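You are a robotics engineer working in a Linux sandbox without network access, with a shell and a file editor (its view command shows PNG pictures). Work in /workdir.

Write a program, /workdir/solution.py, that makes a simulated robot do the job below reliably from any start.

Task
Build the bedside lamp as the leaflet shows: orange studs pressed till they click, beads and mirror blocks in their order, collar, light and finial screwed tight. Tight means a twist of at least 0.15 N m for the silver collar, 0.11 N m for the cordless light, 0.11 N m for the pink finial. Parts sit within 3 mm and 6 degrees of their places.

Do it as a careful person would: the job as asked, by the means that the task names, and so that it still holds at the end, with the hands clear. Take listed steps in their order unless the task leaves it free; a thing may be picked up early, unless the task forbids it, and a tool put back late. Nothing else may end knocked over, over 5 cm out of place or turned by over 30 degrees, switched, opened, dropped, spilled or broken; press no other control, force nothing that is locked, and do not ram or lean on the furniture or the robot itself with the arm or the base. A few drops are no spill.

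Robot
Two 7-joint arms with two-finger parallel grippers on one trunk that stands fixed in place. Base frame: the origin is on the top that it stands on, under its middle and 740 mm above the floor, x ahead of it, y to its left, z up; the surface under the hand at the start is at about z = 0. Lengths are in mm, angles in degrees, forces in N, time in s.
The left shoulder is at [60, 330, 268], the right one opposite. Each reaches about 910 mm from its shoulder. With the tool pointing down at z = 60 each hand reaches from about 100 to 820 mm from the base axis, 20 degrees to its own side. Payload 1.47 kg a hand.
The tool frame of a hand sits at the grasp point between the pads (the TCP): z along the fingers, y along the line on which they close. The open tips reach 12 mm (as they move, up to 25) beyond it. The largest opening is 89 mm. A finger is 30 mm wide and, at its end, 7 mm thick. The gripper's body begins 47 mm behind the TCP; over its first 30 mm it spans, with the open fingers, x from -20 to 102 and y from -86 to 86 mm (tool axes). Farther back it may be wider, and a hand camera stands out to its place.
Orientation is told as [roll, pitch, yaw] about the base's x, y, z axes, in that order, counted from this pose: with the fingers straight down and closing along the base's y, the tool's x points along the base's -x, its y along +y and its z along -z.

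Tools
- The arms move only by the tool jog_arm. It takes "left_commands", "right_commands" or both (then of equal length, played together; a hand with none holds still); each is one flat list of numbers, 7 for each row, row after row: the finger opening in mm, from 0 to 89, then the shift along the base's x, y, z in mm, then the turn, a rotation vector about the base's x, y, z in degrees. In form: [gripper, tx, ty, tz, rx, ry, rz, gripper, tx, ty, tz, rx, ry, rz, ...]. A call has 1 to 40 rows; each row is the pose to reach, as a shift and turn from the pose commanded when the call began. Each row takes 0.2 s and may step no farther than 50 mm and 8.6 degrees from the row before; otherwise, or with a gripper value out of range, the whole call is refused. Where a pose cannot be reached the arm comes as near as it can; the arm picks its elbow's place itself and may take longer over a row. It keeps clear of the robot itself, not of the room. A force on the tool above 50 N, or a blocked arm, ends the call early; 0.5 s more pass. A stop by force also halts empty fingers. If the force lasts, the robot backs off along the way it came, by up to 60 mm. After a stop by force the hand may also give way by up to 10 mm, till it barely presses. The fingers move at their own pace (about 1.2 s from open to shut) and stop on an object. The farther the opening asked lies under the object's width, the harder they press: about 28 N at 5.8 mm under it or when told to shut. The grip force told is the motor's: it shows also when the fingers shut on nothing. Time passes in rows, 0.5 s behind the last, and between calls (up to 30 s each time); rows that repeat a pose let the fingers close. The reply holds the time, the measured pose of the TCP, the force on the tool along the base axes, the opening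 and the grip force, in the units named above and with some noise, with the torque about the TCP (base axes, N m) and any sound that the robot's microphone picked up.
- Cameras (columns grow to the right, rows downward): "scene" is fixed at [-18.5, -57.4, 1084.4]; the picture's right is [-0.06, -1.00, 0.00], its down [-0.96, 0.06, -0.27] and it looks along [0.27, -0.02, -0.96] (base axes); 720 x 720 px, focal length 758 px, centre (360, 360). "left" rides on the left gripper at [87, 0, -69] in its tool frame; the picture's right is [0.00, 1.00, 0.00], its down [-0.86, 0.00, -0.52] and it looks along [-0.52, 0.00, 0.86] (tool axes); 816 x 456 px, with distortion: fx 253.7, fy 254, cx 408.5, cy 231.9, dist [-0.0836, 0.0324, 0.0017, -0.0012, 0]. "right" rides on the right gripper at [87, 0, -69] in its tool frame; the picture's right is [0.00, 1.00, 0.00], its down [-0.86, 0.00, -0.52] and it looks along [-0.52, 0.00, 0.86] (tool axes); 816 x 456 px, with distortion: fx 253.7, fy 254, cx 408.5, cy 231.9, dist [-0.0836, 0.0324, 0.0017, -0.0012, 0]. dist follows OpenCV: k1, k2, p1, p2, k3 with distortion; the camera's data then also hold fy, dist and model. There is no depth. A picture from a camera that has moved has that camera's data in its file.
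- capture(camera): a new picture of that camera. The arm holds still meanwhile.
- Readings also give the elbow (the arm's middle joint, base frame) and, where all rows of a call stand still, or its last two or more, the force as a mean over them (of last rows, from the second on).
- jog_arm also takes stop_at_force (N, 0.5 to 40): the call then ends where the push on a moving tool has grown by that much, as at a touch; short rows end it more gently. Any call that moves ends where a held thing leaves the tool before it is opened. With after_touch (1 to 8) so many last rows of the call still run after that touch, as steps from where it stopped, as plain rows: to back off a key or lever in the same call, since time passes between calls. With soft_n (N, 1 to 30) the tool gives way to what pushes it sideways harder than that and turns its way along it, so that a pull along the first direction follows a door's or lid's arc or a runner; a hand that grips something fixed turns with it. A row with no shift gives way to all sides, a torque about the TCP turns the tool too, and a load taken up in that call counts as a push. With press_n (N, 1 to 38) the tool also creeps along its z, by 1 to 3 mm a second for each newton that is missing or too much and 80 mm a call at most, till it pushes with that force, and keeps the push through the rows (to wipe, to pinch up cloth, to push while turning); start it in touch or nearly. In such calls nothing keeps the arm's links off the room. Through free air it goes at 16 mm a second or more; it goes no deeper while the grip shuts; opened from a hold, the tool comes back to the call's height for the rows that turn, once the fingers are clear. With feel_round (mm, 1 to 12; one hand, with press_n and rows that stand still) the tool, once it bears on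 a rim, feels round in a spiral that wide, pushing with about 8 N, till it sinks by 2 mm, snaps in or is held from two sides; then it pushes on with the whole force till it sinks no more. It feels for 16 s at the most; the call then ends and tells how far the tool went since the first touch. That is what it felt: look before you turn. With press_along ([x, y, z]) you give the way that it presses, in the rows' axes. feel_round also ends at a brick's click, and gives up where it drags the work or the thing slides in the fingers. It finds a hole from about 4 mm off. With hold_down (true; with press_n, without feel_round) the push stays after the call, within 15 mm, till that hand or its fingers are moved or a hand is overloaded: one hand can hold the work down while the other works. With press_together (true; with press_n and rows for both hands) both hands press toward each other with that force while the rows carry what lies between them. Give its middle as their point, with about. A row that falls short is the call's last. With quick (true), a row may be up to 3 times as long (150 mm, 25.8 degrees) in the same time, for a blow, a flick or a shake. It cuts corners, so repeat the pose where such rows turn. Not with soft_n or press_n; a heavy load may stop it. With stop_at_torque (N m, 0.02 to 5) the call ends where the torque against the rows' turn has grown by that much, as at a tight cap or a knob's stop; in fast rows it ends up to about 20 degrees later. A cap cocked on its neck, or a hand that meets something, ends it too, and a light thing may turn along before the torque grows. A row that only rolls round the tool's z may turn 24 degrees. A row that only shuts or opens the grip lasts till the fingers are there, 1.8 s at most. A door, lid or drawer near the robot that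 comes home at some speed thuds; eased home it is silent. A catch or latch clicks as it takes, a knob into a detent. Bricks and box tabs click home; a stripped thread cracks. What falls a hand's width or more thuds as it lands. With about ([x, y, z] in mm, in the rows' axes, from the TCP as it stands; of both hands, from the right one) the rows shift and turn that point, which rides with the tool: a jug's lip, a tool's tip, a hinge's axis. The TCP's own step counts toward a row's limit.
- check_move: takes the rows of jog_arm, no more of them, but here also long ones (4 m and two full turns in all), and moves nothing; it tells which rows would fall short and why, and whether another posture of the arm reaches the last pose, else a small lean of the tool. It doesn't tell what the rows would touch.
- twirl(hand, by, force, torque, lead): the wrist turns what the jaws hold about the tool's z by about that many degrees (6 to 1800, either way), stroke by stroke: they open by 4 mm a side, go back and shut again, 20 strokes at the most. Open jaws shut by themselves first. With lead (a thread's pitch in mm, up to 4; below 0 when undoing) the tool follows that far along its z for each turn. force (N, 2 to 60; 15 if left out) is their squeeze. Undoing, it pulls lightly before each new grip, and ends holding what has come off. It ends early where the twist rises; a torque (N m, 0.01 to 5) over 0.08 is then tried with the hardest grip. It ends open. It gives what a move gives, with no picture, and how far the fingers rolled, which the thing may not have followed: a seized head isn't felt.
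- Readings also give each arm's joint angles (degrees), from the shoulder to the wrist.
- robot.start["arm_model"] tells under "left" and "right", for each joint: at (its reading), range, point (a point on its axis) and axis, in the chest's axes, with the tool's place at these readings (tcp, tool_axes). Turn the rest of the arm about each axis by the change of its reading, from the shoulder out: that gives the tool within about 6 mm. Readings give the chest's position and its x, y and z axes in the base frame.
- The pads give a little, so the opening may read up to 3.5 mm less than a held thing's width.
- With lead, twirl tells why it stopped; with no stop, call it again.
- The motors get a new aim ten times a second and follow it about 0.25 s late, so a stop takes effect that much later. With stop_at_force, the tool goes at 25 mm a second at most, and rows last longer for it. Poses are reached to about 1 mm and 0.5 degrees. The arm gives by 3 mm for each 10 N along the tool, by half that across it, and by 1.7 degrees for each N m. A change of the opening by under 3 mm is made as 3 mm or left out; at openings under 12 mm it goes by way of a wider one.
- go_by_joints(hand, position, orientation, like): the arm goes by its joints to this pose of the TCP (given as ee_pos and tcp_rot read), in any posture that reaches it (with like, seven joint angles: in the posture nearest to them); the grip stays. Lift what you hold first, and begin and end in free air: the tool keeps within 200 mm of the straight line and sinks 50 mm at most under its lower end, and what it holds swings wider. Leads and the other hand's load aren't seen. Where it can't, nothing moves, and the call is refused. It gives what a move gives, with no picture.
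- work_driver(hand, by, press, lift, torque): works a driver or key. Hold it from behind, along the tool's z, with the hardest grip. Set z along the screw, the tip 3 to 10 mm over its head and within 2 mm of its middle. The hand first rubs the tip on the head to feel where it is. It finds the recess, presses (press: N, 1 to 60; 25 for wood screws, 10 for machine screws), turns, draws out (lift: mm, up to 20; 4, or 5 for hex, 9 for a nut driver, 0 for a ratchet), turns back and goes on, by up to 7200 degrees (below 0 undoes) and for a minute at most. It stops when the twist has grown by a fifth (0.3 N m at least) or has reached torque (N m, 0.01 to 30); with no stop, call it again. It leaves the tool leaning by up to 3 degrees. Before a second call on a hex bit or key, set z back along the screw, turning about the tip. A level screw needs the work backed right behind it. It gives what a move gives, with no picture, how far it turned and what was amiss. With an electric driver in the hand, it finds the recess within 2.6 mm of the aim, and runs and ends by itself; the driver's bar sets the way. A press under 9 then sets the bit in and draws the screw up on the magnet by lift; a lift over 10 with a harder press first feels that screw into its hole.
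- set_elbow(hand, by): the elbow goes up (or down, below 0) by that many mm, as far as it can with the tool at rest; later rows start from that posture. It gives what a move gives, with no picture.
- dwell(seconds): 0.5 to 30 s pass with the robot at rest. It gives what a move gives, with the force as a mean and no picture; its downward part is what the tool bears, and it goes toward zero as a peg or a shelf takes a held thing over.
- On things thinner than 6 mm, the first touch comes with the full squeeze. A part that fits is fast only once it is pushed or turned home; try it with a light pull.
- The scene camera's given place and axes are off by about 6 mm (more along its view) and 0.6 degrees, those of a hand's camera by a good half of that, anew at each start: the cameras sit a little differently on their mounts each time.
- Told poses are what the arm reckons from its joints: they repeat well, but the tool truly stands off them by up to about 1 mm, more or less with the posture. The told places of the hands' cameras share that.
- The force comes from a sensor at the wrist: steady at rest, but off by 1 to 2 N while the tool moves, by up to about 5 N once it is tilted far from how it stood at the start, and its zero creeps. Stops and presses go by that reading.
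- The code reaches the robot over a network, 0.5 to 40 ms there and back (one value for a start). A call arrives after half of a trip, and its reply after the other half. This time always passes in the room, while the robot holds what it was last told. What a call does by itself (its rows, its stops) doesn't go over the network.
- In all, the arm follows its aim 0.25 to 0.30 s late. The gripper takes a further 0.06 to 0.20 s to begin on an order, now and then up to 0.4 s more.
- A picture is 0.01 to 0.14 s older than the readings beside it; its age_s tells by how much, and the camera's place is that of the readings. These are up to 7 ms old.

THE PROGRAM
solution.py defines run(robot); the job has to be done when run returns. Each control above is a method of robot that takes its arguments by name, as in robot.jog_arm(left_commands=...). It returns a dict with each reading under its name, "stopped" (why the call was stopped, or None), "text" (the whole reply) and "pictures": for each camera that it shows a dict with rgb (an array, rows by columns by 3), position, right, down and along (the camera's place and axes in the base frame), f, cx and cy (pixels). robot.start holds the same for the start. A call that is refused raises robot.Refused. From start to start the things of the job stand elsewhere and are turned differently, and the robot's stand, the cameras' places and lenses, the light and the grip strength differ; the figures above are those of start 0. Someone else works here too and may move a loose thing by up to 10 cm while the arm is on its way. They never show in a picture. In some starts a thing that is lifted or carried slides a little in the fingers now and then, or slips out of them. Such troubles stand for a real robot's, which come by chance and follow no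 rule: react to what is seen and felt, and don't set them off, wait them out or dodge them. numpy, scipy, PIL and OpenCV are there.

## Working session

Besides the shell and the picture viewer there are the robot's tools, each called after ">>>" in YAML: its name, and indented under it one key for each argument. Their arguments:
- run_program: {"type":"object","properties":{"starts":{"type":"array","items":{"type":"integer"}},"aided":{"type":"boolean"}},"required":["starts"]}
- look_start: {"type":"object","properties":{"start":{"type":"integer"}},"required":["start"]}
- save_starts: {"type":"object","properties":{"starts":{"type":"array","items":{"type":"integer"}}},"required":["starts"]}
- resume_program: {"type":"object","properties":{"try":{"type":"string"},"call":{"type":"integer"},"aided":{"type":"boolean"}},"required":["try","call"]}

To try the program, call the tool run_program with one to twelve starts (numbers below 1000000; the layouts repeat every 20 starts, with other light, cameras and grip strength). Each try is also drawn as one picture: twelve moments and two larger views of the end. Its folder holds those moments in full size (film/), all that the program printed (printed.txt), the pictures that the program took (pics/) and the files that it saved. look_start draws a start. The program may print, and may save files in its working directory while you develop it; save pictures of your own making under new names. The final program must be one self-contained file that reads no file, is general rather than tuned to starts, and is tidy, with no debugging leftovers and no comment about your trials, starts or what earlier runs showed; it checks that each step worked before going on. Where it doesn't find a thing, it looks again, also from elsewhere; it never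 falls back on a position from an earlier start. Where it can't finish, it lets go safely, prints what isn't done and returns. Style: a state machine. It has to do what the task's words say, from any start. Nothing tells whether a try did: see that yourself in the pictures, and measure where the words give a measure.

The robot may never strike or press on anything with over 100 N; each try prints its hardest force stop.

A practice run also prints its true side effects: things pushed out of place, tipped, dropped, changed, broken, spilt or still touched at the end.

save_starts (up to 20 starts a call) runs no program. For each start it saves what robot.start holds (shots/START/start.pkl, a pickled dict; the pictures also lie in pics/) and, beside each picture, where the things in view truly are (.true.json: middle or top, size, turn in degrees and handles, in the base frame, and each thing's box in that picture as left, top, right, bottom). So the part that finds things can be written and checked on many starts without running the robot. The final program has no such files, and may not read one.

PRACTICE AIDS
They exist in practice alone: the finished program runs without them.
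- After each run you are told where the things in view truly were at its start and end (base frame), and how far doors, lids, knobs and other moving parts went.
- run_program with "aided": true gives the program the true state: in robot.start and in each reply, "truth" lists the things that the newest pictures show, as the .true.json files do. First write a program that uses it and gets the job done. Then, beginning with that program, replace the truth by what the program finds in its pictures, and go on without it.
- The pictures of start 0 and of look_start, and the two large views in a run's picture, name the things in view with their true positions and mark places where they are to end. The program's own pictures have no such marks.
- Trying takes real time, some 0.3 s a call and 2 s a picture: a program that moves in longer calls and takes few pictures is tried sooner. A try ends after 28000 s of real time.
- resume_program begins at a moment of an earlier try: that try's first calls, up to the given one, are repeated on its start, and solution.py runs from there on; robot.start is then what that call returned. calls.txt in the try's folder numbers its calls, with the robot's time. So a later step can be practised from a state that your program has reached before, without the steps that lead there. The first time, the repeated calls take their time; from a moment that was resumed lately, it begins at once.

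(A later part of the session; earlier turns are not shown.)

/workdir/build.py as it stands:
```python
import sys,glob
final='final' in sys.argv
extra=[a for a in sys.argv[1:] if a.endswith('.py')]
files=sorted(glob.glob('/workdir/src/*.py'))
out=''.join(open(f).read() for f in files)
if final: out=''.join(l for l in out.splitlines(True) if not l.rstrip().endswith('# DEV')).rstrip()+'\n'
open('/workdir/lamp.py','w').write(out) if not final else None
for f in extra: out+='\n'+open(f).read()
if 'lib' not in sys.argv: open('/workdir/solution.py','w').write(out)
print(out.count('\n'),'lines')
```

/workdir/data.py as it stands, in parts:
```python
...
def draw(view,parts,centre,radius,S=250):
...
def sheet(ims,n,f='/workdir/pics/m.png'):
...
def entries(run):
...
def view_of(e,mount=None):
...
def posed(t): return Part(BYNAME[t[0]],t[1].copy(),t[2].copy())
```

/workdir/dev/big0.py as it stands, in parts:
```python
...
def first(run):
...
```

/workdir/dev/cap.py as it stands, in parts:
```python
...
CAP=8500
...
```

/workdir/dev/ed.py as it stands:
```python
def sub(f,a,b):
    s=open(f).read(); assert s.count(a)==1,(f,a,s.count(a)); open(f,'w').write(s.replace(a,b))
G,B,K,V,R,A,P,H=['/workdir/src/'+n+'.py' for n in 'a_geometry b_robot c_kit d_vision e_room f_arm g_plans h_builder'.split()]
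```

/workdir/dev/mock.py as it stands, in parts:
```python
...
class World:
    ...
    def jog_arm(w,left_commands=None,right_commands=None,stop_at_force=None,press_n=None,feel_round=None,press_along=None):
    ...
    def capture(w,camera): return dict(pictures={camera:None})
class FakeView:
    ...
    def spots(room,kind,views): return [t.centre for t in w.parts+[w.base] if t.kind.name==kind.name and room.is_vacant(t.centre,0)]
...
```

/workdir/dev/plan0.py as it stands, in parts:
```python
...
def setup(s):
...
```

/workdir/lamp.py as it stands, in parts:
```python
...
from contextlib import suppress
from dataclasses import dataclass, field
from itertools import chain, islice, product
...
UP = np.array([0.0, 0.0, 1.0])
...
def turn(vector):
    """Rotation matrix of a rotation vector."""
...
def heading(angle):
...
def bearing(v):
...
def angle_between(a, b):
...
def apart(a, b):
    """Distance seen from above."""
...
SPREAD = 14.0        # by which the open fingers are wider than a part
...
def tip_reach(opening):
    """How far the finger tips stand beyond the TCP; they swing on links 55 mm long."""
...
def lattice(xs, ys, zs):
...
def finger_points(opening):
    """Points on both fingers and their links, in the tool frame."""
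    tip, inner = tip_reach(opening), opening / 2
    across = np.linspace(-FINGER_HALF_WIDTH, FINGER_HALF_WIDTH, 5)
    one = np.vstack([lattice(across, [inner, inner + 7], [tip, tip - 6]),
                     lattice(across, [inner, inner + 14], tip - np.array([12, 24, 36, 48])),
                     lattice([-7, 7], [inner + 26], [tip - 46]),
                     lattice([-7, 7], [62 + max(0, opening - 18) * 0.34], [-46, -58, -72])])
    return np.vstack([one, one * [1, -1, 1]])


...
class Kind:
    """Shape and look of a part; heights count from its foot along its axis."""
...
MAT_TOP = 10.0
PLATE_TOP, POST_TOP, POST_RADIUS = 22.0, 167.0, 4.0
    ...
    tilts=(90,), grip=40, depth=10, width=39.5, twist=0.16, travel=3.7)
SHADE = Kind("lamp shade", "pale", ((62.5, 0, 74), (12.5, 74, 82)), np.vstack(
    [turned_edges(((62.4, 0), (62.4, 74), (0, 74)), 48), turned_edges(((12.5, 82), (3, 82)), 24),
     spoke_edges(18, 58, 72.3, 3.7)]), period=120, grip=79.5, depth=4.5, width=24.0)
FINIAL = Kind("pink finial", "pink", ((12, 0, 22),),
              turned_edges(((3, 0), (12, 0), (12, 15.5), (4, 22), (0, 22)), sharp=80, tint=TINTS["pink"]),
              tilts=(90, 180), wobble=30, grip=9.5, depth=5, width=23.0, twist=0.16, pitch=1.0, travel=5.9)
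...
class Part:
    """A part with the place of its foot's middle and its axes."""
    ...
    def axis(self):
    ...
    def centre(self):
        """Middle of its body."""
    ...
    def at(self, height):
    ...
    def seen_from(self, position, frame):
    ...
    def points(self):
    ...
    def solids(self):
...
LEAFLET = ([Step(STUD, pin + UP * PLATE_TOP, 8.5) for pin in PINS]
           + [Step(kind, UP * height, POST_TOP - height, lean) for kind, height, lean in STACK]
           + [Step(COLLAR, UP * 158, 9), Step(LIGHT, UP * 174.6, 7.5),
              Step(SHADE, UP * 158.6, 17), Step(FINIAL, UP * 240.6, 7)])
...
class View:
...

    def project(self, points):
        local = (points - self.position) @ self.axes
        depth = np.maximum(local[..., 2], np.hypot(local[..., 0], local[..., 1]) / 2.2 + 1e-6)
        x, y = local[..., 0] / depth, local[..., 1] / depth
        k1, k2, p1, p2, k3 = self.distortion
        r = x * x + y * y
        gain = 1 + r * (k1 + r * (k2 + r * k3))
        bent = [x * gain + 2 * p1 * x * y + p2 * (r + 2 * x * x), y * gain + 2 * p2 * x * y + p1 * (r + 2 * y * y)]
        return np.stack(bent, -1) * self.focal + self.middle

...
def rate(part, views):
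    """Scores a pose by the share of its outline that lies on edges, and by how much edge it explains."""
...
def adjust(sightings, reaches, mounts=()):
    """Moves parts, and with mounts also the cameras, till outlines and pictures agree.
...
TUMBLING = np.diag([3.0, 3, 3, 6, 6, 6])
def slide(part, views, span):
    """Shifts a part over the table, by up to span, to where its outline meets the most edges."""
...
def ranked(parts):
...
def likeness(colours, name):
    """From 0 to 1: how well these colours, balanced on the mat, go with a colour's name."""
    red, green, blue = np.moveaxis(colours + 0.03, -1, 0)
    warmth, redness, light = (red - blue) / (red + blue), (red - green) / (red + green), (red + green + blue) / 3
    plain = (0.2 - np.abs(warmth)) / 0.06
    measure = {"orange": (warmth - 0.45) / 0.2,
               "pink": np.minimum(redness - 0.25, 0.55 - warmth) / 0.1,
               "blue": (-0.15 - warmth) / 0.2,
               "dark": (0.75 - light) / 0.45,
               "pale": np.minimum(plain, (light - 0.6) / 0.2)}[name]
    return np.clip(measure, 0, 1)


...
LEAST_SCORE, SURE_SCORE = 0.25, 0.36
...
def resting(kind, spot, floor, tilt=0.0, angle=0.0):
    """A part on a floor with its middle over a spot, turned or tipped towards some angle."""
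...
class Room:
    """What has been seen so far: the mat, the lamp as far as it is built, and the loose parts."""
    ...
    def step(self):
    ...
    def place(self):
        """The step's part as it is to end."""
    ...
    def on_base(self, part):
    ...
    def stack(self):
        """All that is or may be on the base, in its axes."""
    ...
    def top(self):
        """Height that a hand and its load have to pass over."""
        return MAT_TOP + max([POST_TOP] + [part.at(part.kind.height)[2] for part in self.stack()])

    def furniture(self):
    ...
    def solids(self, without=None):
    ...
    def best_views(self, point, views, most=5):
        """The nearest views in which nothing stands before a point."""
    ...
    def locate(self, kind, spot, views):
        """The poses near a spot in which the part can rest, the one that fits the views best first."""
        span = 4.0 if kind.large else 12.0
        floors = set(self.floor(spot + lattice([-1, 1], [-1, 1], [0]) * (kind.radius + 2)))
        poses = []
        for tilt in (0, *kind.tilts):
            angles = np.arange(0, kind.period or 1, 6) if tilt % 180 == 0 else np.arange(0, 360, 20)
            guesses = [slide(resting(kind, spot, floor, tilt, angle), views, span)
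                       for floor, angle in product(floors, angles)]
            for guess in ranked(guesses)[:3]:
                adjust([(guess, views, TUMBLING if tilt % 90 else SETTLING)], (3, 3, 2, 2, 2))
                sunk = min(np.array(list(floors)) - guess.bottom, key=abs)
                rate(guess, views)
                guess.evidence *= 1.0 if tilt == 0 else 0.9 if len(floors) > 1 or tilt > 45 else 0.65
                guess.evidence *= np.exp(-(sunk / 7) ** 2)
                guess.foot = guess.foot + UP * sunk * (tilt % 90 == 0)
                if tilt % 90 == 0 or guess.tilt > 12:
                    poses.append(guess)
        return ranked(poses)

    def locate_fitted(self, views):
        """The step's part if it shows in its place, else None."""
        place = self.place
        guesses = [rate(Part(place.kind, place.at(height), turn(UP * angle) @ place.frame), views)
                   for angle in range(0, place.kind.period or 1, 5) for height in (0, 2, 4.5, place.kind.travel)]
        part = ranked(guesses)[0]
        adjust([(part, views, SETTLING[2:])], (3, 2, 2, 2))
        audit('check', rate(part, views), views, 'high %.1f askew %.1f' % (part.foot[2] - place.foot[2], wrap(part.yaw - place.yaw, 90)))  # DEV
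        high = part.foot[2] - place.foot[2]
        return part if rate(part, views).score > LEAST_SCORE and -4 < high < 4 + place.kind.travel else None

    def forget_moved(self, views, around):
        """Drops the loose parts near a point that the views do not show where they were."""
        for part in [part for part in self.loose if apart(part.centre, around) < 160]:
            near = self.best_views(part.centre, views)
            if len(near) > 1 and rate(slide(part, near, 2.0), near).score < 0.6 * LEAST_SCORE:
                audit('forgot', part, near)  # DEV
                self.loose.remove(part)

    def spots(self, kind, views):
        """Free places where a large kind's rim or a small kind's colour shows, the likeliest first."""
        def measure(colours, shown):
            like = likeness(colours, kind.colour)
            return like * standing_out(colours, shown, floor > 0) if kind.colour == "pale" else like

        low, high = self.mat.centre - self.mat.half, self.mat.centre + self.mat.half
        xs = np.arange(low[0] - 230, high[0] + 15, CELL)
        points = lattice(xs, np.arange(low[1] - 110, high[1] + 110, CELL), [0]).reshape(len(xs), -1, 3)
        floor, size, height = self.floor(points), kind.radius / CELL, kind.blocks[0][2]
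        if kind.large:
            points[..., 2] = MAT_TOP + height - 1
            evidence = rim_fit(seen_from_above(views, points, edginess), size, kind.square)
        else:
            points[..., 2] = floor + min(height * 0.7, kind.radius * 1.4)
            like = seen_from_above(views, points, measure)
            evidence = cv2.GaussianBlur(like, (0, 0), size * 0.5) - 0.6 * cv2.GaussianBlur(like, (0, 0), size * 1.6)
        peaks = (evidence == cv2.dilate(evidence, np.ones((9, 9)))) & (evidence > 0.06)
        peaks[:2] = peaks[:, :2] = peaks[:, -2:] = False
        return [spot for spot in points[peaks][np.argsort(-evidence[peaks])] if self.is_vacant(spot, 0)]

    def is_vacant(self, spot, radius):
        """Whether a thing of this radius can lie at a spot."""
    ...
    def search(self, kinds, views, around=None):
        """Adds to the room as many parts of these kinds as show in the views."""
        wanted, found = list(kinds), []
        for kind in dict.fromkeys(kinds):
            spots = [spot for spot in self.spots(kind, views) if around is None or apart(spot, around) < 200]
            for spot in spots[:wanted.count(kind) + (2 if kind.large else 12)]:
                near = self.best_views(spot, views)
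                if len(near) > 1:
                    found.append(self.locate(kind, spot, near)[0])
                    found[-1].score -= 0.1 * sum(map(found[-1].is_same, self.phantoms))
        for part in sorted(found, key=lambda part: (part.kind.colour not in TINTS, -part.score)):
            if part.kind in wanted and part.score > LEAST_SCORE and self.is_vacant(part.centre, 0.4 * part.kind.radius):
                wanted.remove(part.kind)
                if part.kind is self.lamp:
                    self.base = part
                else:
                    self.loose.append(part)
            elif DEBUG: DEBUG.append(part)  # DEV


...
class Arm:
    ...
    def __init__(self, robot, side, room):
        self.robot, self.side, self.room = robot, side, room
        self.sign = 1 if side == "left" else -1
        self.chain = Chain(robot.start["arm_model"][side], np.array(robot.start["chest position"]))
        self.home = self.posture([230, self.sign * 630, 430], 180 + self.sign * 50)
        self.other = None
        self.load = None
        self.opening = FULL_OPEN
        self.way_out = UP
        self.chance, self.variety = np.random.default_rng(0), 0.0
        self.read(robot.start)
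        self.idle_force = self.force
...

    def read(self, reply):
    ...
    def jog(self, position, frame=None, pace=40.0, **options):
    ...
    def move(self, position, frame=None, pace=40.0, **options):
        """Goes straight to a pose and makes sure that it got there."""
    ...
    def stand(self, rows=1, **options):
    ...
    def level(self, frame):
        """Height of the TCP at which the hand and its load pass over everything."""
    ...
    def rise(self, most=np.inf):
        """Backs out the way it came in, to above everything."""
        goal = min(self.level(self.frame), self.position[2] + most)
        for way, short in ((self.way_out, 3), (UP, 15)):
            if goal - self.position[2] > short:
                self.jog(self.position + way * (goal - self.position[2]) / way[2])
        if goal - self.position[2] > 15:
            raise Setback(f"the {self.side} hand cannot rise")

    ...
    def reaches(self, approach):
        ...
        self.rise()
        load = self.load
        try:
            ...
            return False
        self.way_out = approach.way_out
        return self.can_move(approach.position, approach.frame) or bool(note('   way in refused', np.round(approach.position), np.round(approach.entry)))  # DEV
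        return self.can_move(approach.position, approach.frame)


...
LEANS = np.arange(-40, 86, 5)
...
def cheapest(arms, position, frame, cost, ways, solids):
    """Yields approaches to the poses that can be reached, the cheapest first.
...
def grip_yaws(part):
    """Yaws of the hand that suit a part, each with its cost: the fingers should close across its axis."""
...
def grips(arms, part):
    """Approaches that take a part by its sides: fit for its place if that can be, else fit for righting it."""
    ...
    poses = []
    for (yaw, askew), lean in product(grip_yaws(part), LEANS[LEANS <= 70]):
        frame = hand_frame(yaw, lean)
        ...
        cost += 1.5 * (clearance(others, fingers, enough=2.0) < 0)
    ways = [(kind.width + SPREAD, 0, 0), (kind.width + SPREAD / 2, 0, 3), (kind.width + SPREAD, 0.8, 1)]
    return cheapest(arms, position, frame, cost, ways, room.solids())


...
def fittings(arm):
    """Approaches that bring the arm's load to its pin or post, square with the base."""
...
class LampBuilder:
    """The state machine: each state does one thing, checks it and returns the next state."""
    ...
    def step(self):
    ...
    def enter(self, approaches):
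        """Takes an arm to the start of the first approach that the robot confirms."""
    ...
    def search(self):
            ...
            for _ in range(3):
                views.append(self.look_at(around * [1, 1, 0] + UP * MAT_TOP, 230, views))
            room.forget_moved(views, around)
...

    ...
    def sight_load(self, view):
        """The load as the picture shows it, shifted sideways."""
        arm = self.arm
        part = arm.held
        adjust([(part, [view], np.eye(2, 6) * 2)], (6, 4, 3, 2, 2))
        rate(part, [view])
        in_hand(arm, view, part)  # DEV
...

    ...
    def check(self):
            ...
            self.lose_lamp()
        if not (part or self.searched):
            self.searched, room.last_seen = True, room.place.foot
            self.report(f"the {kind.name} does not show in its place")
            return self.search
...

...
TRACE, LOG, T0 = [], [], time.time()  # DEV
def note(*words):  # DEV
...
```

View /workdir/pics/m.png

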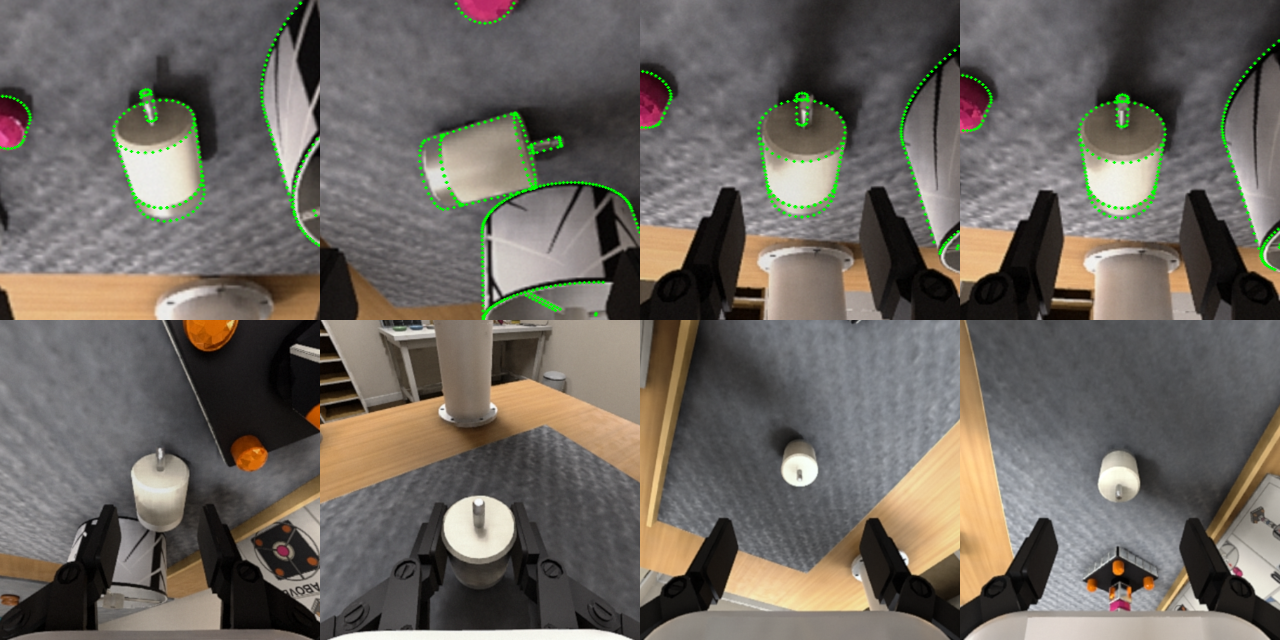

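```bash
cd /workdir
cat dev/stackonly.py; sed -n 1,30p dev/plan0.py; export OMP_NUM_THREADS=1 OPENBLAS_NUM_THREADS=1; grep -h "check #.* lamp shade" runs/019*/trace.txt runs/021*/trace.txt | sed -E 's/.*score ([0-9.]+).*true tilt ([0-9]+).*/\1(\2)/' | tr '\n' ' '; echo; grep -h "\(survey\|examine\|found\) #.* lamp shade" runs/019*/trace.txt runs/021*/trace.txt | sed -E 's/ *([a-z]).*score ([0-9.]+).*/\1\2/' | sort | tr '\n' ' '
```

```text
LEAFLET=LEAFLET[4:11]+LEAFLET[:4]+LEAFLET[11:]
LAMPS=[LAMPS[0]]*16
_choose=LampBuilder.choose
def choose(self):
    if len(self.room.built)>=4 or time.time()-T0>2000: return self.finish
    return _choose(self)
LampBuilder.choose=choose
import sys; sys.path.insert(0,'/workdir')
from data import *
import json,time
import os; FLIP=int(os.environ.get('FLIP',0))
class Fake:
    def __init__(s,st): s.start=st
def setup(s):
    st=pickle.load(open(f'/workdir/shots/{s}/start.pkl','rb')); b=LampBuilder(Fake(st)); room=b.room
    things=json.load(open(f'/workdir/shots/{s}/pics/000_scene.true.json'))['things']
    for t in things:
        if t['name'] not in KINDS: continue
        k=KINDS[t['name']]; c=np.array(t['centre'],float)
        if k is BASE: room.base=Part(k,np.array([c[0],c[1],10.]),upright_frame(UP,t['yaw'])); continue
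        ang=t['yaw']+FLIP if not 5<t['tilt']<60 else 180
        p=resting(k,c,t['foot_top_z'][0],t['tilt'] if t['tilt']>3 else 0,ang); room.loose.append(p)
    lo,hi=pickle.load(open('/workdir/dev/mats.pkl','rb'))[s]
    if lo[0]==120: lo,hi={5:((191,-388),(511,478)),6:((142,-500),(462,366)),13:((142,-388),(462,478))}.get(s,((191,-520),(511,440)))
    room.mat=Solid.box((*lo,-10),(*hi,10))
    return b
def way(arm,found,tag,out):
    if not found: return
    arm.other.joints=arm.other.home; arm.width=50
    n=[]
    def go(q): arm.joints=q; n.append(1)
    arm.go_by_joints=go; arm.rise=lambda:None
    if not hasattr(arm,'started'): arm.joints=arm.home; arm.started=1
    try: arm.travel(found[0].entry)
    except Setback: out.append('   NOWAY %s %s %s'%(tag,arm.joints.round(),found[0].entry.round())); arm.joints=found[0].entry
    STAGES.append(len(n))
STAGES=[]
0.61(0) 0.46(0) 0.53(0) 0.48(0) 0.47(0) 0.60(0) 0.49(0) 0.53(0) 0.53(0) 0.55(0) 0.50(0) 0.56(0) 0.68(0) 0.54(0) 0.55(0) 0.60(0) 0.17(52) 0.17(52) 0.16(52) 0.17(52) 0.17(52) 0.16(52) 0.13(51) 0.15(51) 0.14(51) 0.17(42) 0.18(42) 0.16(42) 0.48(0) 0.55(0) 0.54(0) 0.50(0) 0.66(0) 0.48(0) 0.61(0) 
e0.61 e0.65 e0.66 e0.67 e0.70 e0.70 e0.70 e0.71 e0.72 e0.72 e0.72 e0.73 e0.74 e0.74 e0.74 e0.75 e0.75 e0.75 e0.75 e0.76 e0.77 e0.77 e0.77 e0.78 e0.78 e0.79 e0.81 f0.57 f0.64 f0.66 s0.51 s0.57 s0.58 s0.59 s0.59 s0.60 s0.62 s0.62 s0.64 s0.64 s0.64 s0.65 s0.66 s0.66 s0.67 s0.67 s0.69 s0.69 s0.69 s0.69 s0.71 s0.71 s0.75 s0.76 
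```

```bash
cd /workdir && cat > dev/edit7.py <<'EOF'
import sys; sys.path.insert(0,'/workdir/dev')
from ed import *
sub(B,'''                     lattice([-7, 7], [inner + 26], [tip - 46]),
                     lattice([-7, 7], [62 + max(0, opening - 18) * 0.34], [-46, -58, -72])])
''','''                     lattice([-7, 7], [inner + 26], [tip - 46]),
                     lattice([-7, 7], [(inner + 26 + knuckle) / 2], [tip / 2 - 46]),
                     lattice([-7, 7], [knuckle], [-46, -58, -72])])
''')
sub(B,'''    tip, inner = tip_reach(opening), opening / 2
    across =''','''    tip, inner, knuckle = tip_reach(opening), opening / 2, 62 + max(0, opening - 18) * 0.34
    across =''')
sub(R,'''                    poses.append(guess)
        return ranked(poses)
''','''                    poses.append(guess)
        if kind is SHADE is self.step.kind and ranked(poses)[0].score < 0.5:
            poses += self.locate_fallen_shade(spot, views)
        return ranked(poses)

    def locate_fallen_shade(self, spot, views):
        """Poses near a spot in which the shade hangs on the light, leans on something or lies on its side."""
        hangs, guesses = self.base and apart(spot, self.base.foot) < 40, []
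        for tilt, angle in product((12, 28, 44, 60) if hangs else (12, 28, 90), range(0, 360, 20)):
            guess = resting(SHADE, spot, MAT_TOP, tilt, angle)
            guess.foot[2] += self.place.centre[2] - guess.centre[2] if hangs else 0
            guesses.append(slide(guess, views[:3], 24.0))
        poses = []
        for guess in ranked(guesses)[:5]:
            adjust([(guess, views, TUMBLING)], (12, 10, 8, 6, 4, 3))
            spun = [Part(SHADE, guess.foot, guess.frame @ turn(UP * angle)) for angle in range(0, SHADE.period, 6)]
            poses.append(ranked(rate(part, views) for part in spun)[0])
            adjust([(poses[-1], views, TUMBLING)], (3, 2, 2))
        return [rate(part, views) for part in poses]
''')
EOF
python3 dev/edit7.py && python3 build.py lib && export OMP_NUM_THREADS=1 OPENBLAS_NUM_THREADS=1 && cat > /tmp/v.py <<'EOF'
import sys,time; sys.path.insert(0,'/workdir')
from data import *
E=entries('021_start85')
room=Room(); room.base=posed(E[120]['base']); room.built=[s.part for s in LEAFLET[:13]]
ims=[]
for idx in ((120,121,122),(117,118,119),(123,124,125),(126,127,128),(129,130,131),(118,119),(124,125)):
    vs=[view_of(E[i]) for i in idx]; t=time.time()
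    ps=room.locate(SHADE,room.base.foot+UP*83,vs); tr=[t for v in vs for t in v.truth if 'shade' in t['name']][-1]
    print(idx,'%.1fs'%(time.time()-t),[(round(p.tilt),round(bearing(p.axis)),round(p.score,2)) for p in ps[:6]],ps[0].at(41)-tr['centre'],tr['tilt'])
    ims.append(draw(vs[-1],ps[:1],[325,43,200],130,320))
sheet(ims,4)
EOF
python3 /tmp/v.py
```

```text
1904 lines
(120, 121, 122) 2.3s [(45, -82, np.float64(0.23)), (62, -60, np.float64(0.22)), (62, 100, np.float64(0.2)), (56, -119, np.float64(0.21)), (43, -139, np.float64(0.21)), (0, 0, np.float64(0.18))] [ 8.6 -7.  14.9] 52
(117, 118, 119) 3.3s [(47, -11, np.float64(0.36)), (48, -6, np.float64(0.32)), (60, -1, np.float64(0.27)), (0, 0, np.float64(0.22)), (0, 0, np.float64(0.22)), (0, 0, np.float64(0.2))] [ 2.2 -1.5  5.1] 52
(123, 124, 125) 3.0s [(45, -8, np.float64(0.28)), (46, -16, np.float64(0.27)), (59, -161, np.float64(0.21)), (59, 123, np.float64(0.2)), (0, 0, np.float64(0.18)), (0, 0, np.float64(0.18))] [ 2.9 -0.4  8.8] 52
(126, 127, 128) 2.9s [(60, -144, np.float64(0.23)), (47, -104, np.float64(0.23)), (60, -158, np.float64(0.22)), (44, -119, np.float64(0.21)), (0, 0, np.float64(0.17)), (29, -172, np.float64(0.2))] [-11.6  -6.3  13.9] 51
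(129, 130, 131) 3.0s [(46, -1, np.float64(0.25)), (44, -177, np.float64(0.23)), (0, 0, np.float64(0.21)), (45, 159, np.float64(0.23)), (0, 0, np.float64(0.21)), (0, 0, np.float64(0.2))] [-2.9 -4.5 22. ] 42
(118, 119) 2.2s [(46, -13, np.float64(0.36)), (45, -3, np.float64(0.28)), (0, 0, np.float64(0.23)), (0, 0, np.float64(0.23)), (44, 35, np.float64(0.23)), (0, 0, np.float64(0.22))] [ 2.6 -2.6  8.5] 52
(124, 125) 2.2s [(44, -4, np.float64(0.29)), (46, -15, np.float64(0.27)), (0, 0, np.float64(0.19)), (0, 0, np.float64(0.19)), (59, 122, np.float64(0.21)), (46, 15, np.float64(0.2))] [ 3.3 -1.2  8.9] 52
```

View /workdir/pics/m.png

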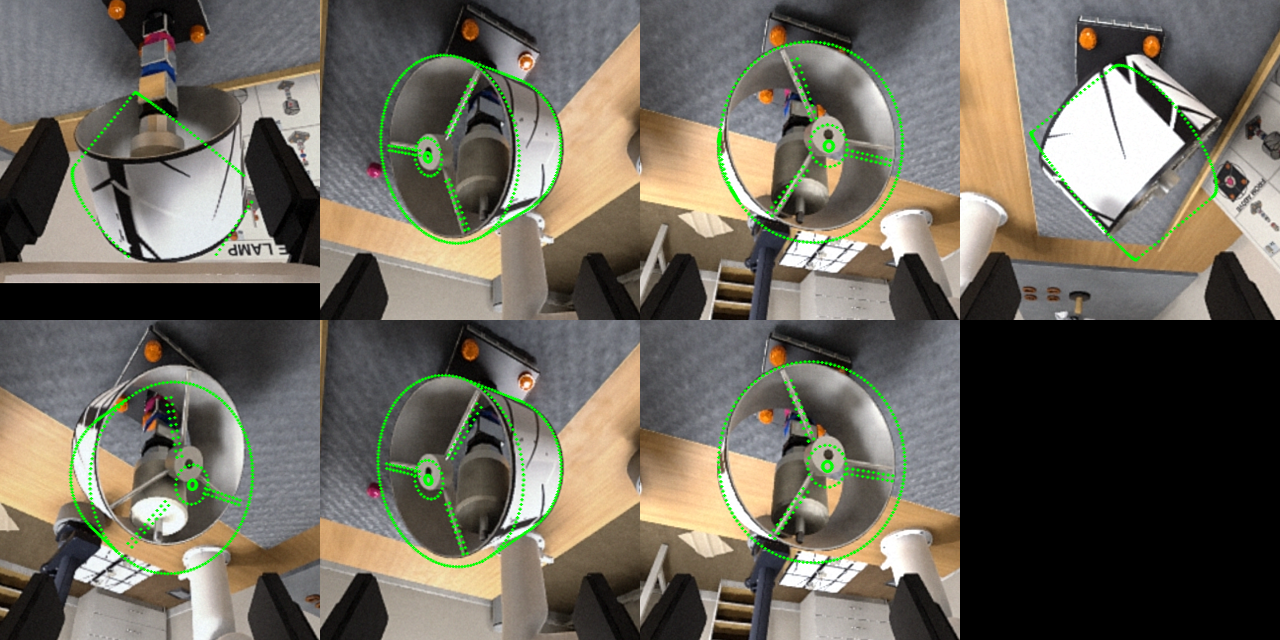

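```bash
cd /workdir && cat > dev/edit8.py <<'EOF'
import sys; sys.path.insert(0,'/workdir/dev')
from ed import *
sub(G,'''from dataclasses import''','''from copy import copy
from dataclasses import''')
sub(V,'''    def project(self, points):
''','''    def shrunk(self, by):
        """The same view in coarser pixels, where only large outlines count."""
        small = copy(self)
        small.focal, small.middle = self.focal / by, (self.middle + 0.5) / by - 0.5
        small.free, small.features = (cv2.resize(image, None, fx=1 / by, fy=1 / by, interpolation=cv2.INTER_AREA)
                                      for image in (self.free, self.features))
        return small

    def project(self, points):
''')
s=open(R).read(); a=s.index("        hangs, guesses = self.base"); b=s.index("    def locate_fitted")
s=s[:a]+'''        hangs = self.base and apart(spot, self.base.foot) < 40
        coarse, medium, guesses, poses = [view.shrunk(6) for view in views], [view.shrunk(2) for view in views], [], []
        for tilt, angle in product((12, 28, 44, 60) if hangs else (12, 28, 90), range(0, 360, 20)):
            guess = resting(SHADE, spot, MAT_TOP, tilt, angle)
            guess.foot[2] += self.place.centre[2] - guess.centre[2] - 0.4 * tilt if hangs else 0
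            guesses.append(slide(guess, coarse, 24.0))
        for guess in ranked(guesses)[:10]:
            adjust([(guess, coarse, TUMBLING * 3)], (3, 3, 3, 2, 2, 2))
            adjust([(guess, medium, TUMBLING)], (4, 3, 2))
            spun = [Part(SHADE, guess.foot, guess.frame @ turn(UP * angle)) for angle in range(0, SHADE.period, 6)]
            poses.append(ranked(rate(part, medium) for part in spun)[0])
            adjust([(poses[-1], views, TUMBLING)], (4, 3, 2, 2))
        return [rate(part, views) for part in poses]

'''+s[b:]
open(R,'w').write(s)
EOF
python3 dev/edit8.py && python3 build.py lib && export OMP_NUM_THREADS=1 OPENBLAS_NUM_THREADS=1 && sed -i 's/round(p.score,2)/float(round(p.score,2))/' /tmp/v.py && python3 /tmp/v.py
```

```text
1914 lines
(120, 121, 122) 3.2s [(45, -19, 0.28), (43, 5, 0.24), (53, 25, 0.23), (61, -40, 0.21), (29, -153, 0.2), (44, -118, 0.2)] [ 3.1  6.4 -3.4] 52
(117, 118, 119) 3.5s [(51, -9, 0.56), (51, -9, 0.55), (51, -9, 0.55), (53, -10, 0.49), (0, 0, 0.22), (0, 0, 0.22)] [-0.8 -0.2  0.1] 52
(123, 124, 125) 3.5s [(51, -9, 0.53), (51, -9, 0.53), (12, 123, 0.22), (4, 94, 0.22), (17, 113, 0.21), (0, 0, 0.18)] [-1.2 -0.5 -0.9] 52
(126, 127, 128) 3.5s [(50, -16, 0.51), (50, -16, 0.46), (65, -9, 0.22), (0, 0, 0.17), (0, 0, 0.17), (22, 89, 0.2)] [-0.6 -0.6 -2.3] 51
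(129, 130, 131) 3.8s [(41, -9, 0.55), (41, -9, 0.54), (39, -7, 0.38), (60, -18, 0.26), (45, -38, 0.25), (52, -30, 0.24)] [-0.8  0.3 -1.2] 42
(118, 119) 2.6s [(51, -11, 0.56), (50, -10, 0.55), (51, -10, 0.55), (64, -4, 0.36), (0, 0, 0.23), (0, 0, 0.23)] [-0.3  0.2  0.1] 52
(124, 125) 2.3s [(52, -9, 0.58), (52, -9, 0.58), (0, 0, 0.19), (0, 0, 0.19), (11, 164, 0.21), (31, -61, 0.2)] [-1.5 -0.5 -1.7] 52
```

View /workdir/pics/m.png

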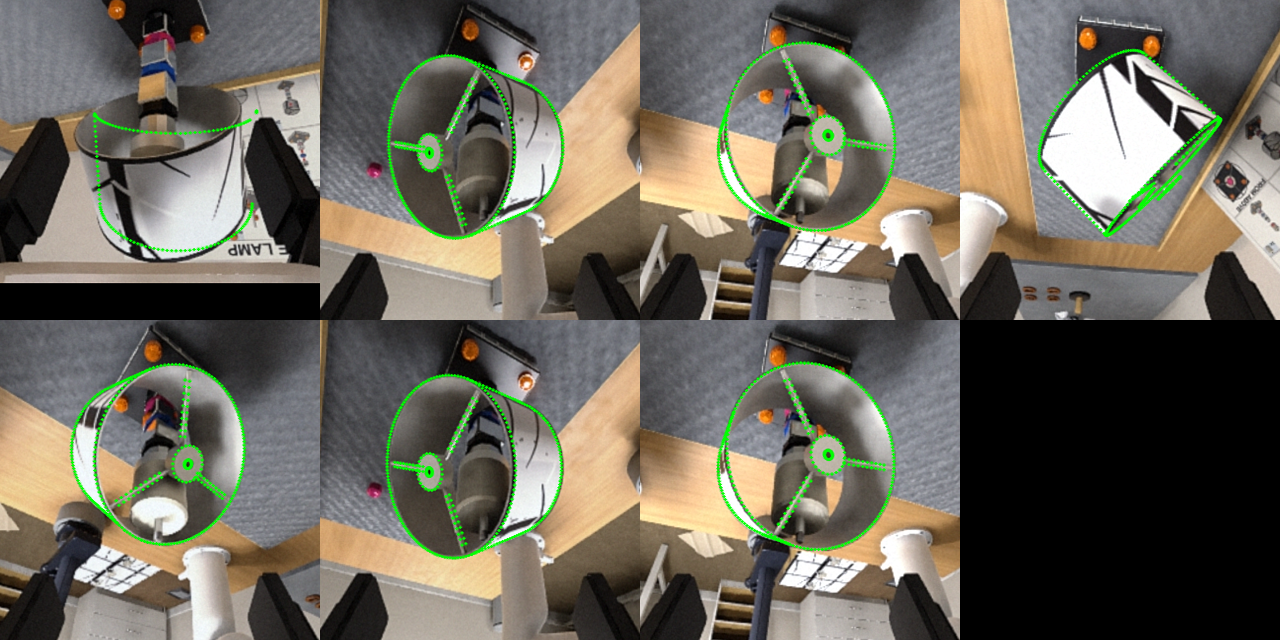

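```bash
cd /workdir && cat > dev/hang0.py <<'EOF'
import sys; sys.path.insert(0,'/workdir'); sys.path.insert(0,'/workdir/dev')
from plan0 import *
for s in map(int,sys.argv[1:]):
    b=setup(s); room=b.room; room.built=[st.part for st in LEAFLET[:13]]; fin=[p for p in room.loose if p.kind is FINIAL]
    for tilt,z in ((50,190),(90,72)):
        out=[]
        for ang in range(0,360,30):
            spot=room.base.foot+heading(ang)*12 if tilt<90 else room.base.foot+np.array([0,-170,0])
            p=resting(SHADE,spot,MAT_TOP,tilt,ang); p.foot[2]+=z-p.centre[2]; room.loose=fin+[p]
            g=next(grips(b.arms,p),None)
            if g is None: out.append('%d:-'%ang); continue
            load=p.seen_from(g.position,g.frame)
            out.append('%d:%s c%.0f o%.0f w%.0f'%(ang,g.arm.side[0],g.cost,angle_between(load.axis,-UP),angle_between(g.way_out,UP)))
        print(s,room.base.foot[:2],tilt,' | '.join(out),flush=True)
EOF
export OMP_NUM_THREADS=1 OPENBLAS_NUM_THREADS=1; (timeout 550 python3 dev/hang0.py 5 8 > /tmp/h1.txt 2>&1 & timeout 550 python3 dev/hang0.py 6 7 > /tmp/h2.txt 2>&1; wait); cat /tmp/h1.txt /tmp/h2.txt
```

```text
5 [323.  43.] 50 0:l c4 o0 w0 | 30:l c4 o0 w0 | 60:l c4 o0 w0 | 90:l c5 o0 w0 | 120:r c15 o20 w0 | 150:r c10 o5 w0 | 180:r c4 o0 w0 | 210:l c4 o0 w0 | 240:l c5 o0 w0 | 270:l c5 o0 w0 | 300:r c4 o0 w0 | 330:r c4 o0 w0
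5 [323.  43.] 90 0:r c19 o35 w0 | 30:l c18 o20 w0 | 60:l c20 o30 w0 | 90:- | 120:l c19 o35 w0 | 150:r c19 o35 w0 | 180:l c19 o20 w0 | 210:- | 240:- | 270:r c19 o35 w0 | 300:r c18 o20 w0 | 330:r c18 o20 w0
8 [409. -20.] 50 0:r c15 o20 w0 | 30:l c4 o0 w0 | 60:l c4 o0 w0 | 90:l c4 o0 w0 | 120:r c4 o0 w0 | 150:r c4 o0 w0 | 180:l c4 o0 w0 | 210:l c4 o0 w0 | 240:l c4 o0 w0 | 270:r c4 o0 w0 | 300:r c4 o0 w0 | 330:r c4 o0 w0
8 [409. -20.] 90 0:r c29 o45 w0 | 30:- | 60:l c20 o30 w0 | 90:- | 120:l c19 o30 w0 | 150:r c19 o35 w0 | 180:l c21 o40 w0 | 210:- | 240:r c20 o35 w0 | 270:r c19 o20 w0 | 300:r c18 o20 w0 | 330:r c21 o40 w0
6 [ 265. -105.] 50 0:l c4 o0 w0 | 30:l c4 o0 w0 | 60:l c4 o0 w0 | 90:r c5 o0 w0 | 120:r c4 o0 w0 | 150:r c4 o0 w0 | 180:l c5 o0 w0 | 210:r c16 o35 w0 | 240:r c16 o35 w0 | 270:r c6 o0 w0 | 300:r c4 o0 w0 | 330:r c4 o0 w0
6 [ 265. -105.] 90 0:- | 30:l c18 o20 w0 | 60:l c20 o30 w0 | 90:- | 120:r c20 o35 w0 | 150:r c22 o25 w0 | 180:- | 210:- | 240:r c22 o25 w0 | 270:r c19 o35 w0 | 300:r c20 o35 w0 | 330:r c21 o35 w0
7 [378.  78.] 50 0:l c5 o0 w0 | 30:l c4 o0 w0 | 60:l c4 o0 w0 | 90:l c5 o0 w0 | 120:l c7 o0 w0 | 150:l c11 o5 w0 | 180:r c4 o0 w0 | 210:l c4 o0 w0 | 240:l c4 o0 w0 | 270:l c4 o0 w0 | 300:r c4 o0 w0 | 330:r c4 o0 w0
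7 [378.  78.] 90 0:r c20 o35 w0 | 30:l c18 o35 w0 | 60:l c20 o30 w0 | 90:- | 120:l c19 o30 w0 | 150:r c18 o20 w0 | 180:l c18 o20 w0 | 210:- | 240:- | 270:r c19 o35 w0 | 300:r c18 o20 w0 | 330:r c19 o20 w0
```

```bash
cd /workdir && cat > dev/edit9.py <<'EOF'
import sys; sys.path.insert(0,'/workdir/dev')
from ed import *
s=open(R).read(); a=s.index("        if kind is SHADE is self.step.kind and ranked"); b=s.index("    def locate_fitted")
s=s[:a]+'''        if self.may_have_fallen(kind) and ranked(poses)[0].score < 0.55:
            poses += self.locate_fallen(kind, spot, views)
        return ranked(poses)

    def may_have_fallen(self, kind):
        """Whether this is the shade and the hand may have lost it."""
        return kind is SHADE and self.step.kind is SHADE and self.base is not None

    def locate_fallen(self, kind, spot, views):
        """Poses near a spot in which the shade hangs on the light, leans on something or lies on its side."""
        hangs, guesses, poses = apart(spot, self.base.foot) < 50, [], []
        coarse, medium = ([view.shrunk(by) for view in views] for by in (6, 2))
        for tilt, angle in product((12, 28, 44, 60) if hangs else (12, 28, 90), range(0, 360, 15)):
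            guess = resting(kind, spot, MAT_TOP, tilt, angle)
            guess.foot[2] += self.place.centre[2] - guess.centre[2] - 0.4 * tilt if hangs else 0
            guesses.append(slide(guess, coarse, 24.0))
        guesses = ranked(guesses)[:20]
        for guess in guesses:
            adjust([(guess, coarse, TUMBLING * 3)], (3, 3, 3, 2, 2, 2))
        for guess in ranked(rate(guess, coarse) for guess in guesses)[:8]:
            adjust([(guess, medium, TUMBLING)], (4, 3, 2))
            spun = [Part(kind, guess.foot, guess.frame @ turn(UP * angle)) for angle in range(0, kind.period, 6)]
            poses.append(ranked(rate(part, medium) for part in spun)[0])
            adjust([(poses[-1], views, TUMBLING)], (4, 3, 2, 2))
        return [part for part in poses if rate(part, views).score > LEAST_SCORE + 0.05]

'''+s[b:]
open(R,'w').write(s)
sub(R,'''    def spots(self, kind, views):
        """Free places where a large kind's rim or a small kind's colour shows, the likeliest first."""''','''    def spots(self, kind, views, by_rim=False):
        """Free places where a kind's colour or its rim shows, the likeliest first."""''')
sub(R,'''        if kind.large:
            points[..., 2] = MAT_TOP + height - 1''','''        if by_rim:
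            points[..., 2] = MAT_TOP + height - 1''')
sub(R,'''            spots = [spot for spot in self.spots(kind, views) if around is None or apart(spot, around) < 200]
            for spot in spots[:wanted.count(kind) + (2 if kind.large else 12)]:
                near = self.best_views(spot, views)
''','''            likely = [self.spots(kind, views, kind.large)]
            if self.may_have_fallen(kind):
                likely += [self.spots(kind, views), [self.place.centre]]
            close = ([spot for spot in spots if around is None or apart(spot, around) < 200] for spots in likely)
            for spot in chain(*(spots[:wanted.count(kind) + (2 if kind.large else 12)] for spots in close)):
                near = self.best_views(spot, views)
''')
sub(R,'''            if part.kind in wanted and part.score > LEAST_SCORE and self.is_vacant(part.centre, 0.4 * part.kind.radius):
''','''            possible = self.may_have_fallen(part.kind) or self.is_vacant(part.centre, 0.4 * part.kind.radius)
            if part.kind in wanted and part.score > LEAST_SCORE and possible:
''')
sub(R,'''        return MAT_TOP + max([POST_TOP] + [part.at(part.kind.height)[2] for part in self.stack()])
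''','''        lamp = MAT_TOP + max([POST_TOP] + [part.at(part.kind.height)[2] for part in self.stack()])
        return max([lamp] + [part.points()[:, 2].max() for part in self.loose if part.kind is SHADE])
''')
sub(K,'SHADE = Kind("lamp shade", "pale"','SHADE = Kind("lamp shade", "white"')
sub(V,'''               "pale": np.minimum(plain, (light - 0.6) / 0.2)}[name]''','''               "pale": np.minimum(plain, (light - 0.6) / 0.2),
               "white": np.minimum(plain, (light - 1.2) / 0.3)}[name]''')
sub(P,'product(grip_yaws(part), LEANS[LEANS <= 70])','product(grip_yaws(part), LEANS)')
sub(P,'''    ways = [(kind.width + SPREAD, 0, 0), (kind.width + SPREAD / 2, 0, 3), (kind.width + SPREAD, 0.8, 1)]
    return cheapest(arms, position, frame, cost, ways, room.solids())
''','''    ways = [(kind.width + SPREAD, 0.8, 1)]
    if not (kind is SHADE and part.bottom > 60):     # a shade that hangs on the light comes off along its own axis
        ways += [(kind.width + SPREAD, 0, 0), (kind.width + SPREAD / 2, 0, 3)]
    return cheapest(arms, position, frame, cost, ways, room.solids())
''')
sub(A,'''        """Backs out the way it came in, to above everything."""
        goal = min(self.level(self.frame), self.position[2] + most)
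        for way, short in ((self.way_out, 3), (UP, 15)):
            if goal - self.position[2] > short:
                self.jog(self.position + way * (goal - self.position[2]) / way[2])
''','''        """Backs out the way it came in, and goes up to above everything."""
        goal = min(self.level(self.frame), self.position[2] + most)
        entry = goal if self.way_out[2] > 0.99 else min(goal, self.entry_height)
        for way, height in ((self.way_out, entry), (UP, goal)):
            if height - self.position[2] > 3:
                self.jog(self.position + way * (height - self.position[2]) / way[2])
''')
sub(A,'''        self.way_out = UP
        self.chance''','''        self.way_out, self.entry_height = UP, 0.0
        self.chance''')
sub(A,'''        self.way_out = approach.way_out
''','''        self.way_out, self.entry_height = approach.way_out, self.position[2]
''')
sub(H,'''UP * MAT_TOP, 230, views))''','''UP * MAT_TOP, 340 if kind.large else 230, views))''')
sub(H,'''        """The load as the picture shows it, shifted sideways."""
        arm = self.arm
        part = arm.held
        adjust([(part, [view], np.eye(2, 6) * 2)], (6, 4, 3, 2, 2))
''','''        """The load as the picture shows it, shifted across its axis."""
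        arm = self.arm
        part = arm.held
        adjust([(part, [view], np.c_[part.frame.T[:2] * 2, np.zeros((2, 3))])], (6, 4, 3, 2, 2))
''')
sub(H,'''        if not (part or self.searched):
            self.searched, room.last_seen = True, room.place.foot
''','''        if not part and (kind.large or not self.searched):
            self.searched, room.last_seen, room.unchecked = True, room.place.foot, not kind.large
''')
EOF
python3 dev/edit9.py && python3 build.py lib && export OMP_NUM_THREADS=1 OPENBLAS_NUM_THREADS=1 && python3 /tmp/v.py && cat > dev/shadedrop.py <<'EOF'
import os
START=int(os.getcwd().split('start')[-1]) if 'start' in os.getcwd() else 0
LEAFLET=LEAFLET[11:14]+LEAFLET[:11]+LEAFLET[14:]
LAMPS=[LAMPS[0]]*16
RNG=np.random.default_rng(START)
OFFS=[[6,25,100,55],[12,45,4,75],[20,90,8,115],[35,5,65,15]][START%4]
STATE=dict(armed=True)
CAP=5200
MOST_SETBACKS=8
_choose=LampBuilder.choose
def choose(self):
    room=self.room
    if time.time()-T0>CAP: print('TIME CAP'); return self.give_up
    if len(room.built)>=3:
        print('shade on'); note('SHADE ON')
        if not OFFS: return self.finish
        self.part=room.on_base(room.built.pop()); room.loose.append(self.part); STATE['armed']=True
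    return _choose(self)
LampBuilder.choose=choose
_carry=LampBuilder.carry
def carry(self):
    arm=self.arm
    if self.step.kind is SHADE and STATE['armed'] and OFFS:
        STATE['armed']=False; off=OFFS.pop(0); self.enter(fittings(arm))
        way=heading(RNG.uniform(0,360)); arm.move(arm.position+way*off)
        speed=heading(RNG.uniform(0,360))*RNG.uniform(0,6)
        note('DROP',off,way,speed); print('drop',off)
        rows=np.array([[34 if i<3 else 0,*(speed*min(i+1,4)),0,0,0] for i in range(9)])
        arm.robot.jog_arm(**{arm.side+'_commands':rows.ravel().tolist()}); arm.robot.dwell(seconds=2)
        t=[t for t in arm.robot.capture(camera='scene').get('truth') or [] if 'shade' in t['name']]
        note('FELL',[(t['centre'],t['tilt']) for t in t]); print('fell',[(np.round(t['centre']-self.room.base.foot*[1,1,0]),t['tilt']) for t in t])
        arm.stand(); arm.stand()
    return _carry(self)
LampBuilder.carry=carry
EOF
python3 build.py dev/shadedrop.py; (timeout 400 python3 dev/mock.py 0.03 4 > /tmp/m4.txt 2>&1; tail -n 12 /tmp/m4.txt)
```

```text
1929 lines
(120, 121, 122) 3.5s [(53, -10, 0.59), (0, 0, 0.18), (0, 0, 0.17), (0, 0, 0.17)] [-2.   0.1  0. ] 52
(117, 118, 119) 4.4s [(51, -9, 0.56), (51, -9, 0.55), (51, -9, 0.54), (0, 0, 0.22), (0, 0, 0.22), (0, 0, 0.2)] [-0.8 -0.2  0.1] 52
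(123, 124, 125) 4.9s [(51, -9, 0.53), (51, -9, 0.53), (51, -9, 0.53), (0, 0, 0.18), (0, 0, 0.18), (0, 0, 0.17)] [-1.2 -0.5 -0.9] 52
(126, 127, 128) 4.9s [(50, -16, 0.51), (50, -16, 0.46), (50, -16, 0.46), (0, 0, 0.17), (0, 0, 0.17), (0, 0, 0.17)] [-0.6 -0.6 -2.4] 51
(129, 130, 131) 4.6s [(41, -9, 0.54), (41, -9, 0.54), (42, -8, 0.54), (0, 0, 0.21), (0, 0, 0.21), (0, 0, 0.2)] [-0.8  0.4 -1.3] 42
(118, 119) 3.3s [(50, -10, 0.56), (50, -10, 0.55), (50, -10, 0.55), (51, -10, 0.55), (64, -4, 0.36), (0, 0, 0.23)] [-0.2  0.2 -0.2] 52
(124, 125) 3.3s [(52, -9, 0.58), (52, -9, 0.58), (52, -9, 0.58), (52, -9, 0.57), (0, 0, 0.19), (0, 0, 0.19)] [-1.5 -0.5 -1.7] 52
1964 lines
Step 1: install.<locals>.spots() takes 3 positional arguments but 4 were given.
Step 1: install.<locals>.spots() takes 3 positional arguments but 4 were given.
Step 1: install.<locals>.spots() takes 3 positional arguments but 4 were given.
Step 1: install.<locals>.spots() takes 3 positional arguments but 4 were given.
Step 1: install.<locals>.spots() takes 3 positional arguments but 4 were given.
Step 1: install.<locals>.spots() takes 3 positional arguments but 4 were given.
Step 1: install.<locals>.spots() takes 3 positional arguments but 4 were given.
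Step 1: install.<locals>.spots() takes 3 positional arguments but 4 were given.
Step 1: install.<locals>.spots() takes 3 positional arguments but 4 were given.
Step 1: install.<locals>.spots() takes 3 positional arguments but 4 were given.
Not done: orange stud, orange stud, orange stud, orange stud, black bead, mirror block, pink bead, mirror block, blue bead, mirror block, black bead, silver collar, cordless light, lamp shade, pink finial.
on 0 fast 0 calls 624 17s
```

```bash
cd /workdir && grep -n "def spots" dev/mock.py && sed -i -E 's/def spots\((\w+),(\w+),(\w+)\)/def spots(\1,\2,\3,by_rim=False)/' dev/mock.py && export OMP_NUM_THREADS=1 OPENBLAS_NUM_THREADS=1 && (timeout 400 python3 dev/mock.py 0.03 4 > /tmp/m4.txt 2>&1 & timeout 400 python3 dev/mock.py 0 10 > /tmp/m10.txt 2>&1; wait; tail -n 12 /tmp/m4.txt; tail -n 3 /tmp/m10.txt); python3 build.py dev/shadedrop.py
```

```text
102:    def spots(room,kind,views): return [t.centre for t in w.parts+[w.base] if t.kind.name==kind.name and room.is_vacant(t.centre,0)]
===== 4 /tmp/mock9927
Step 8: the mirror block is not where it was.
Step 12: the silver collar may not be tight yet.
Step 12: the silver collar does not show in its place.
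Step 13: the cordless light slipped out of the fingers.
Step 13: the cordless light may not be tight yet.
Step 15: the pink finial may not be tight yet.
The lamp is built.
on 15 fast 7 calls 520 67s
Step 15: the pink finial may not be tight yet.
The lamp is built.
on 15 fast 7 calls 521 123s
1964 lines
```

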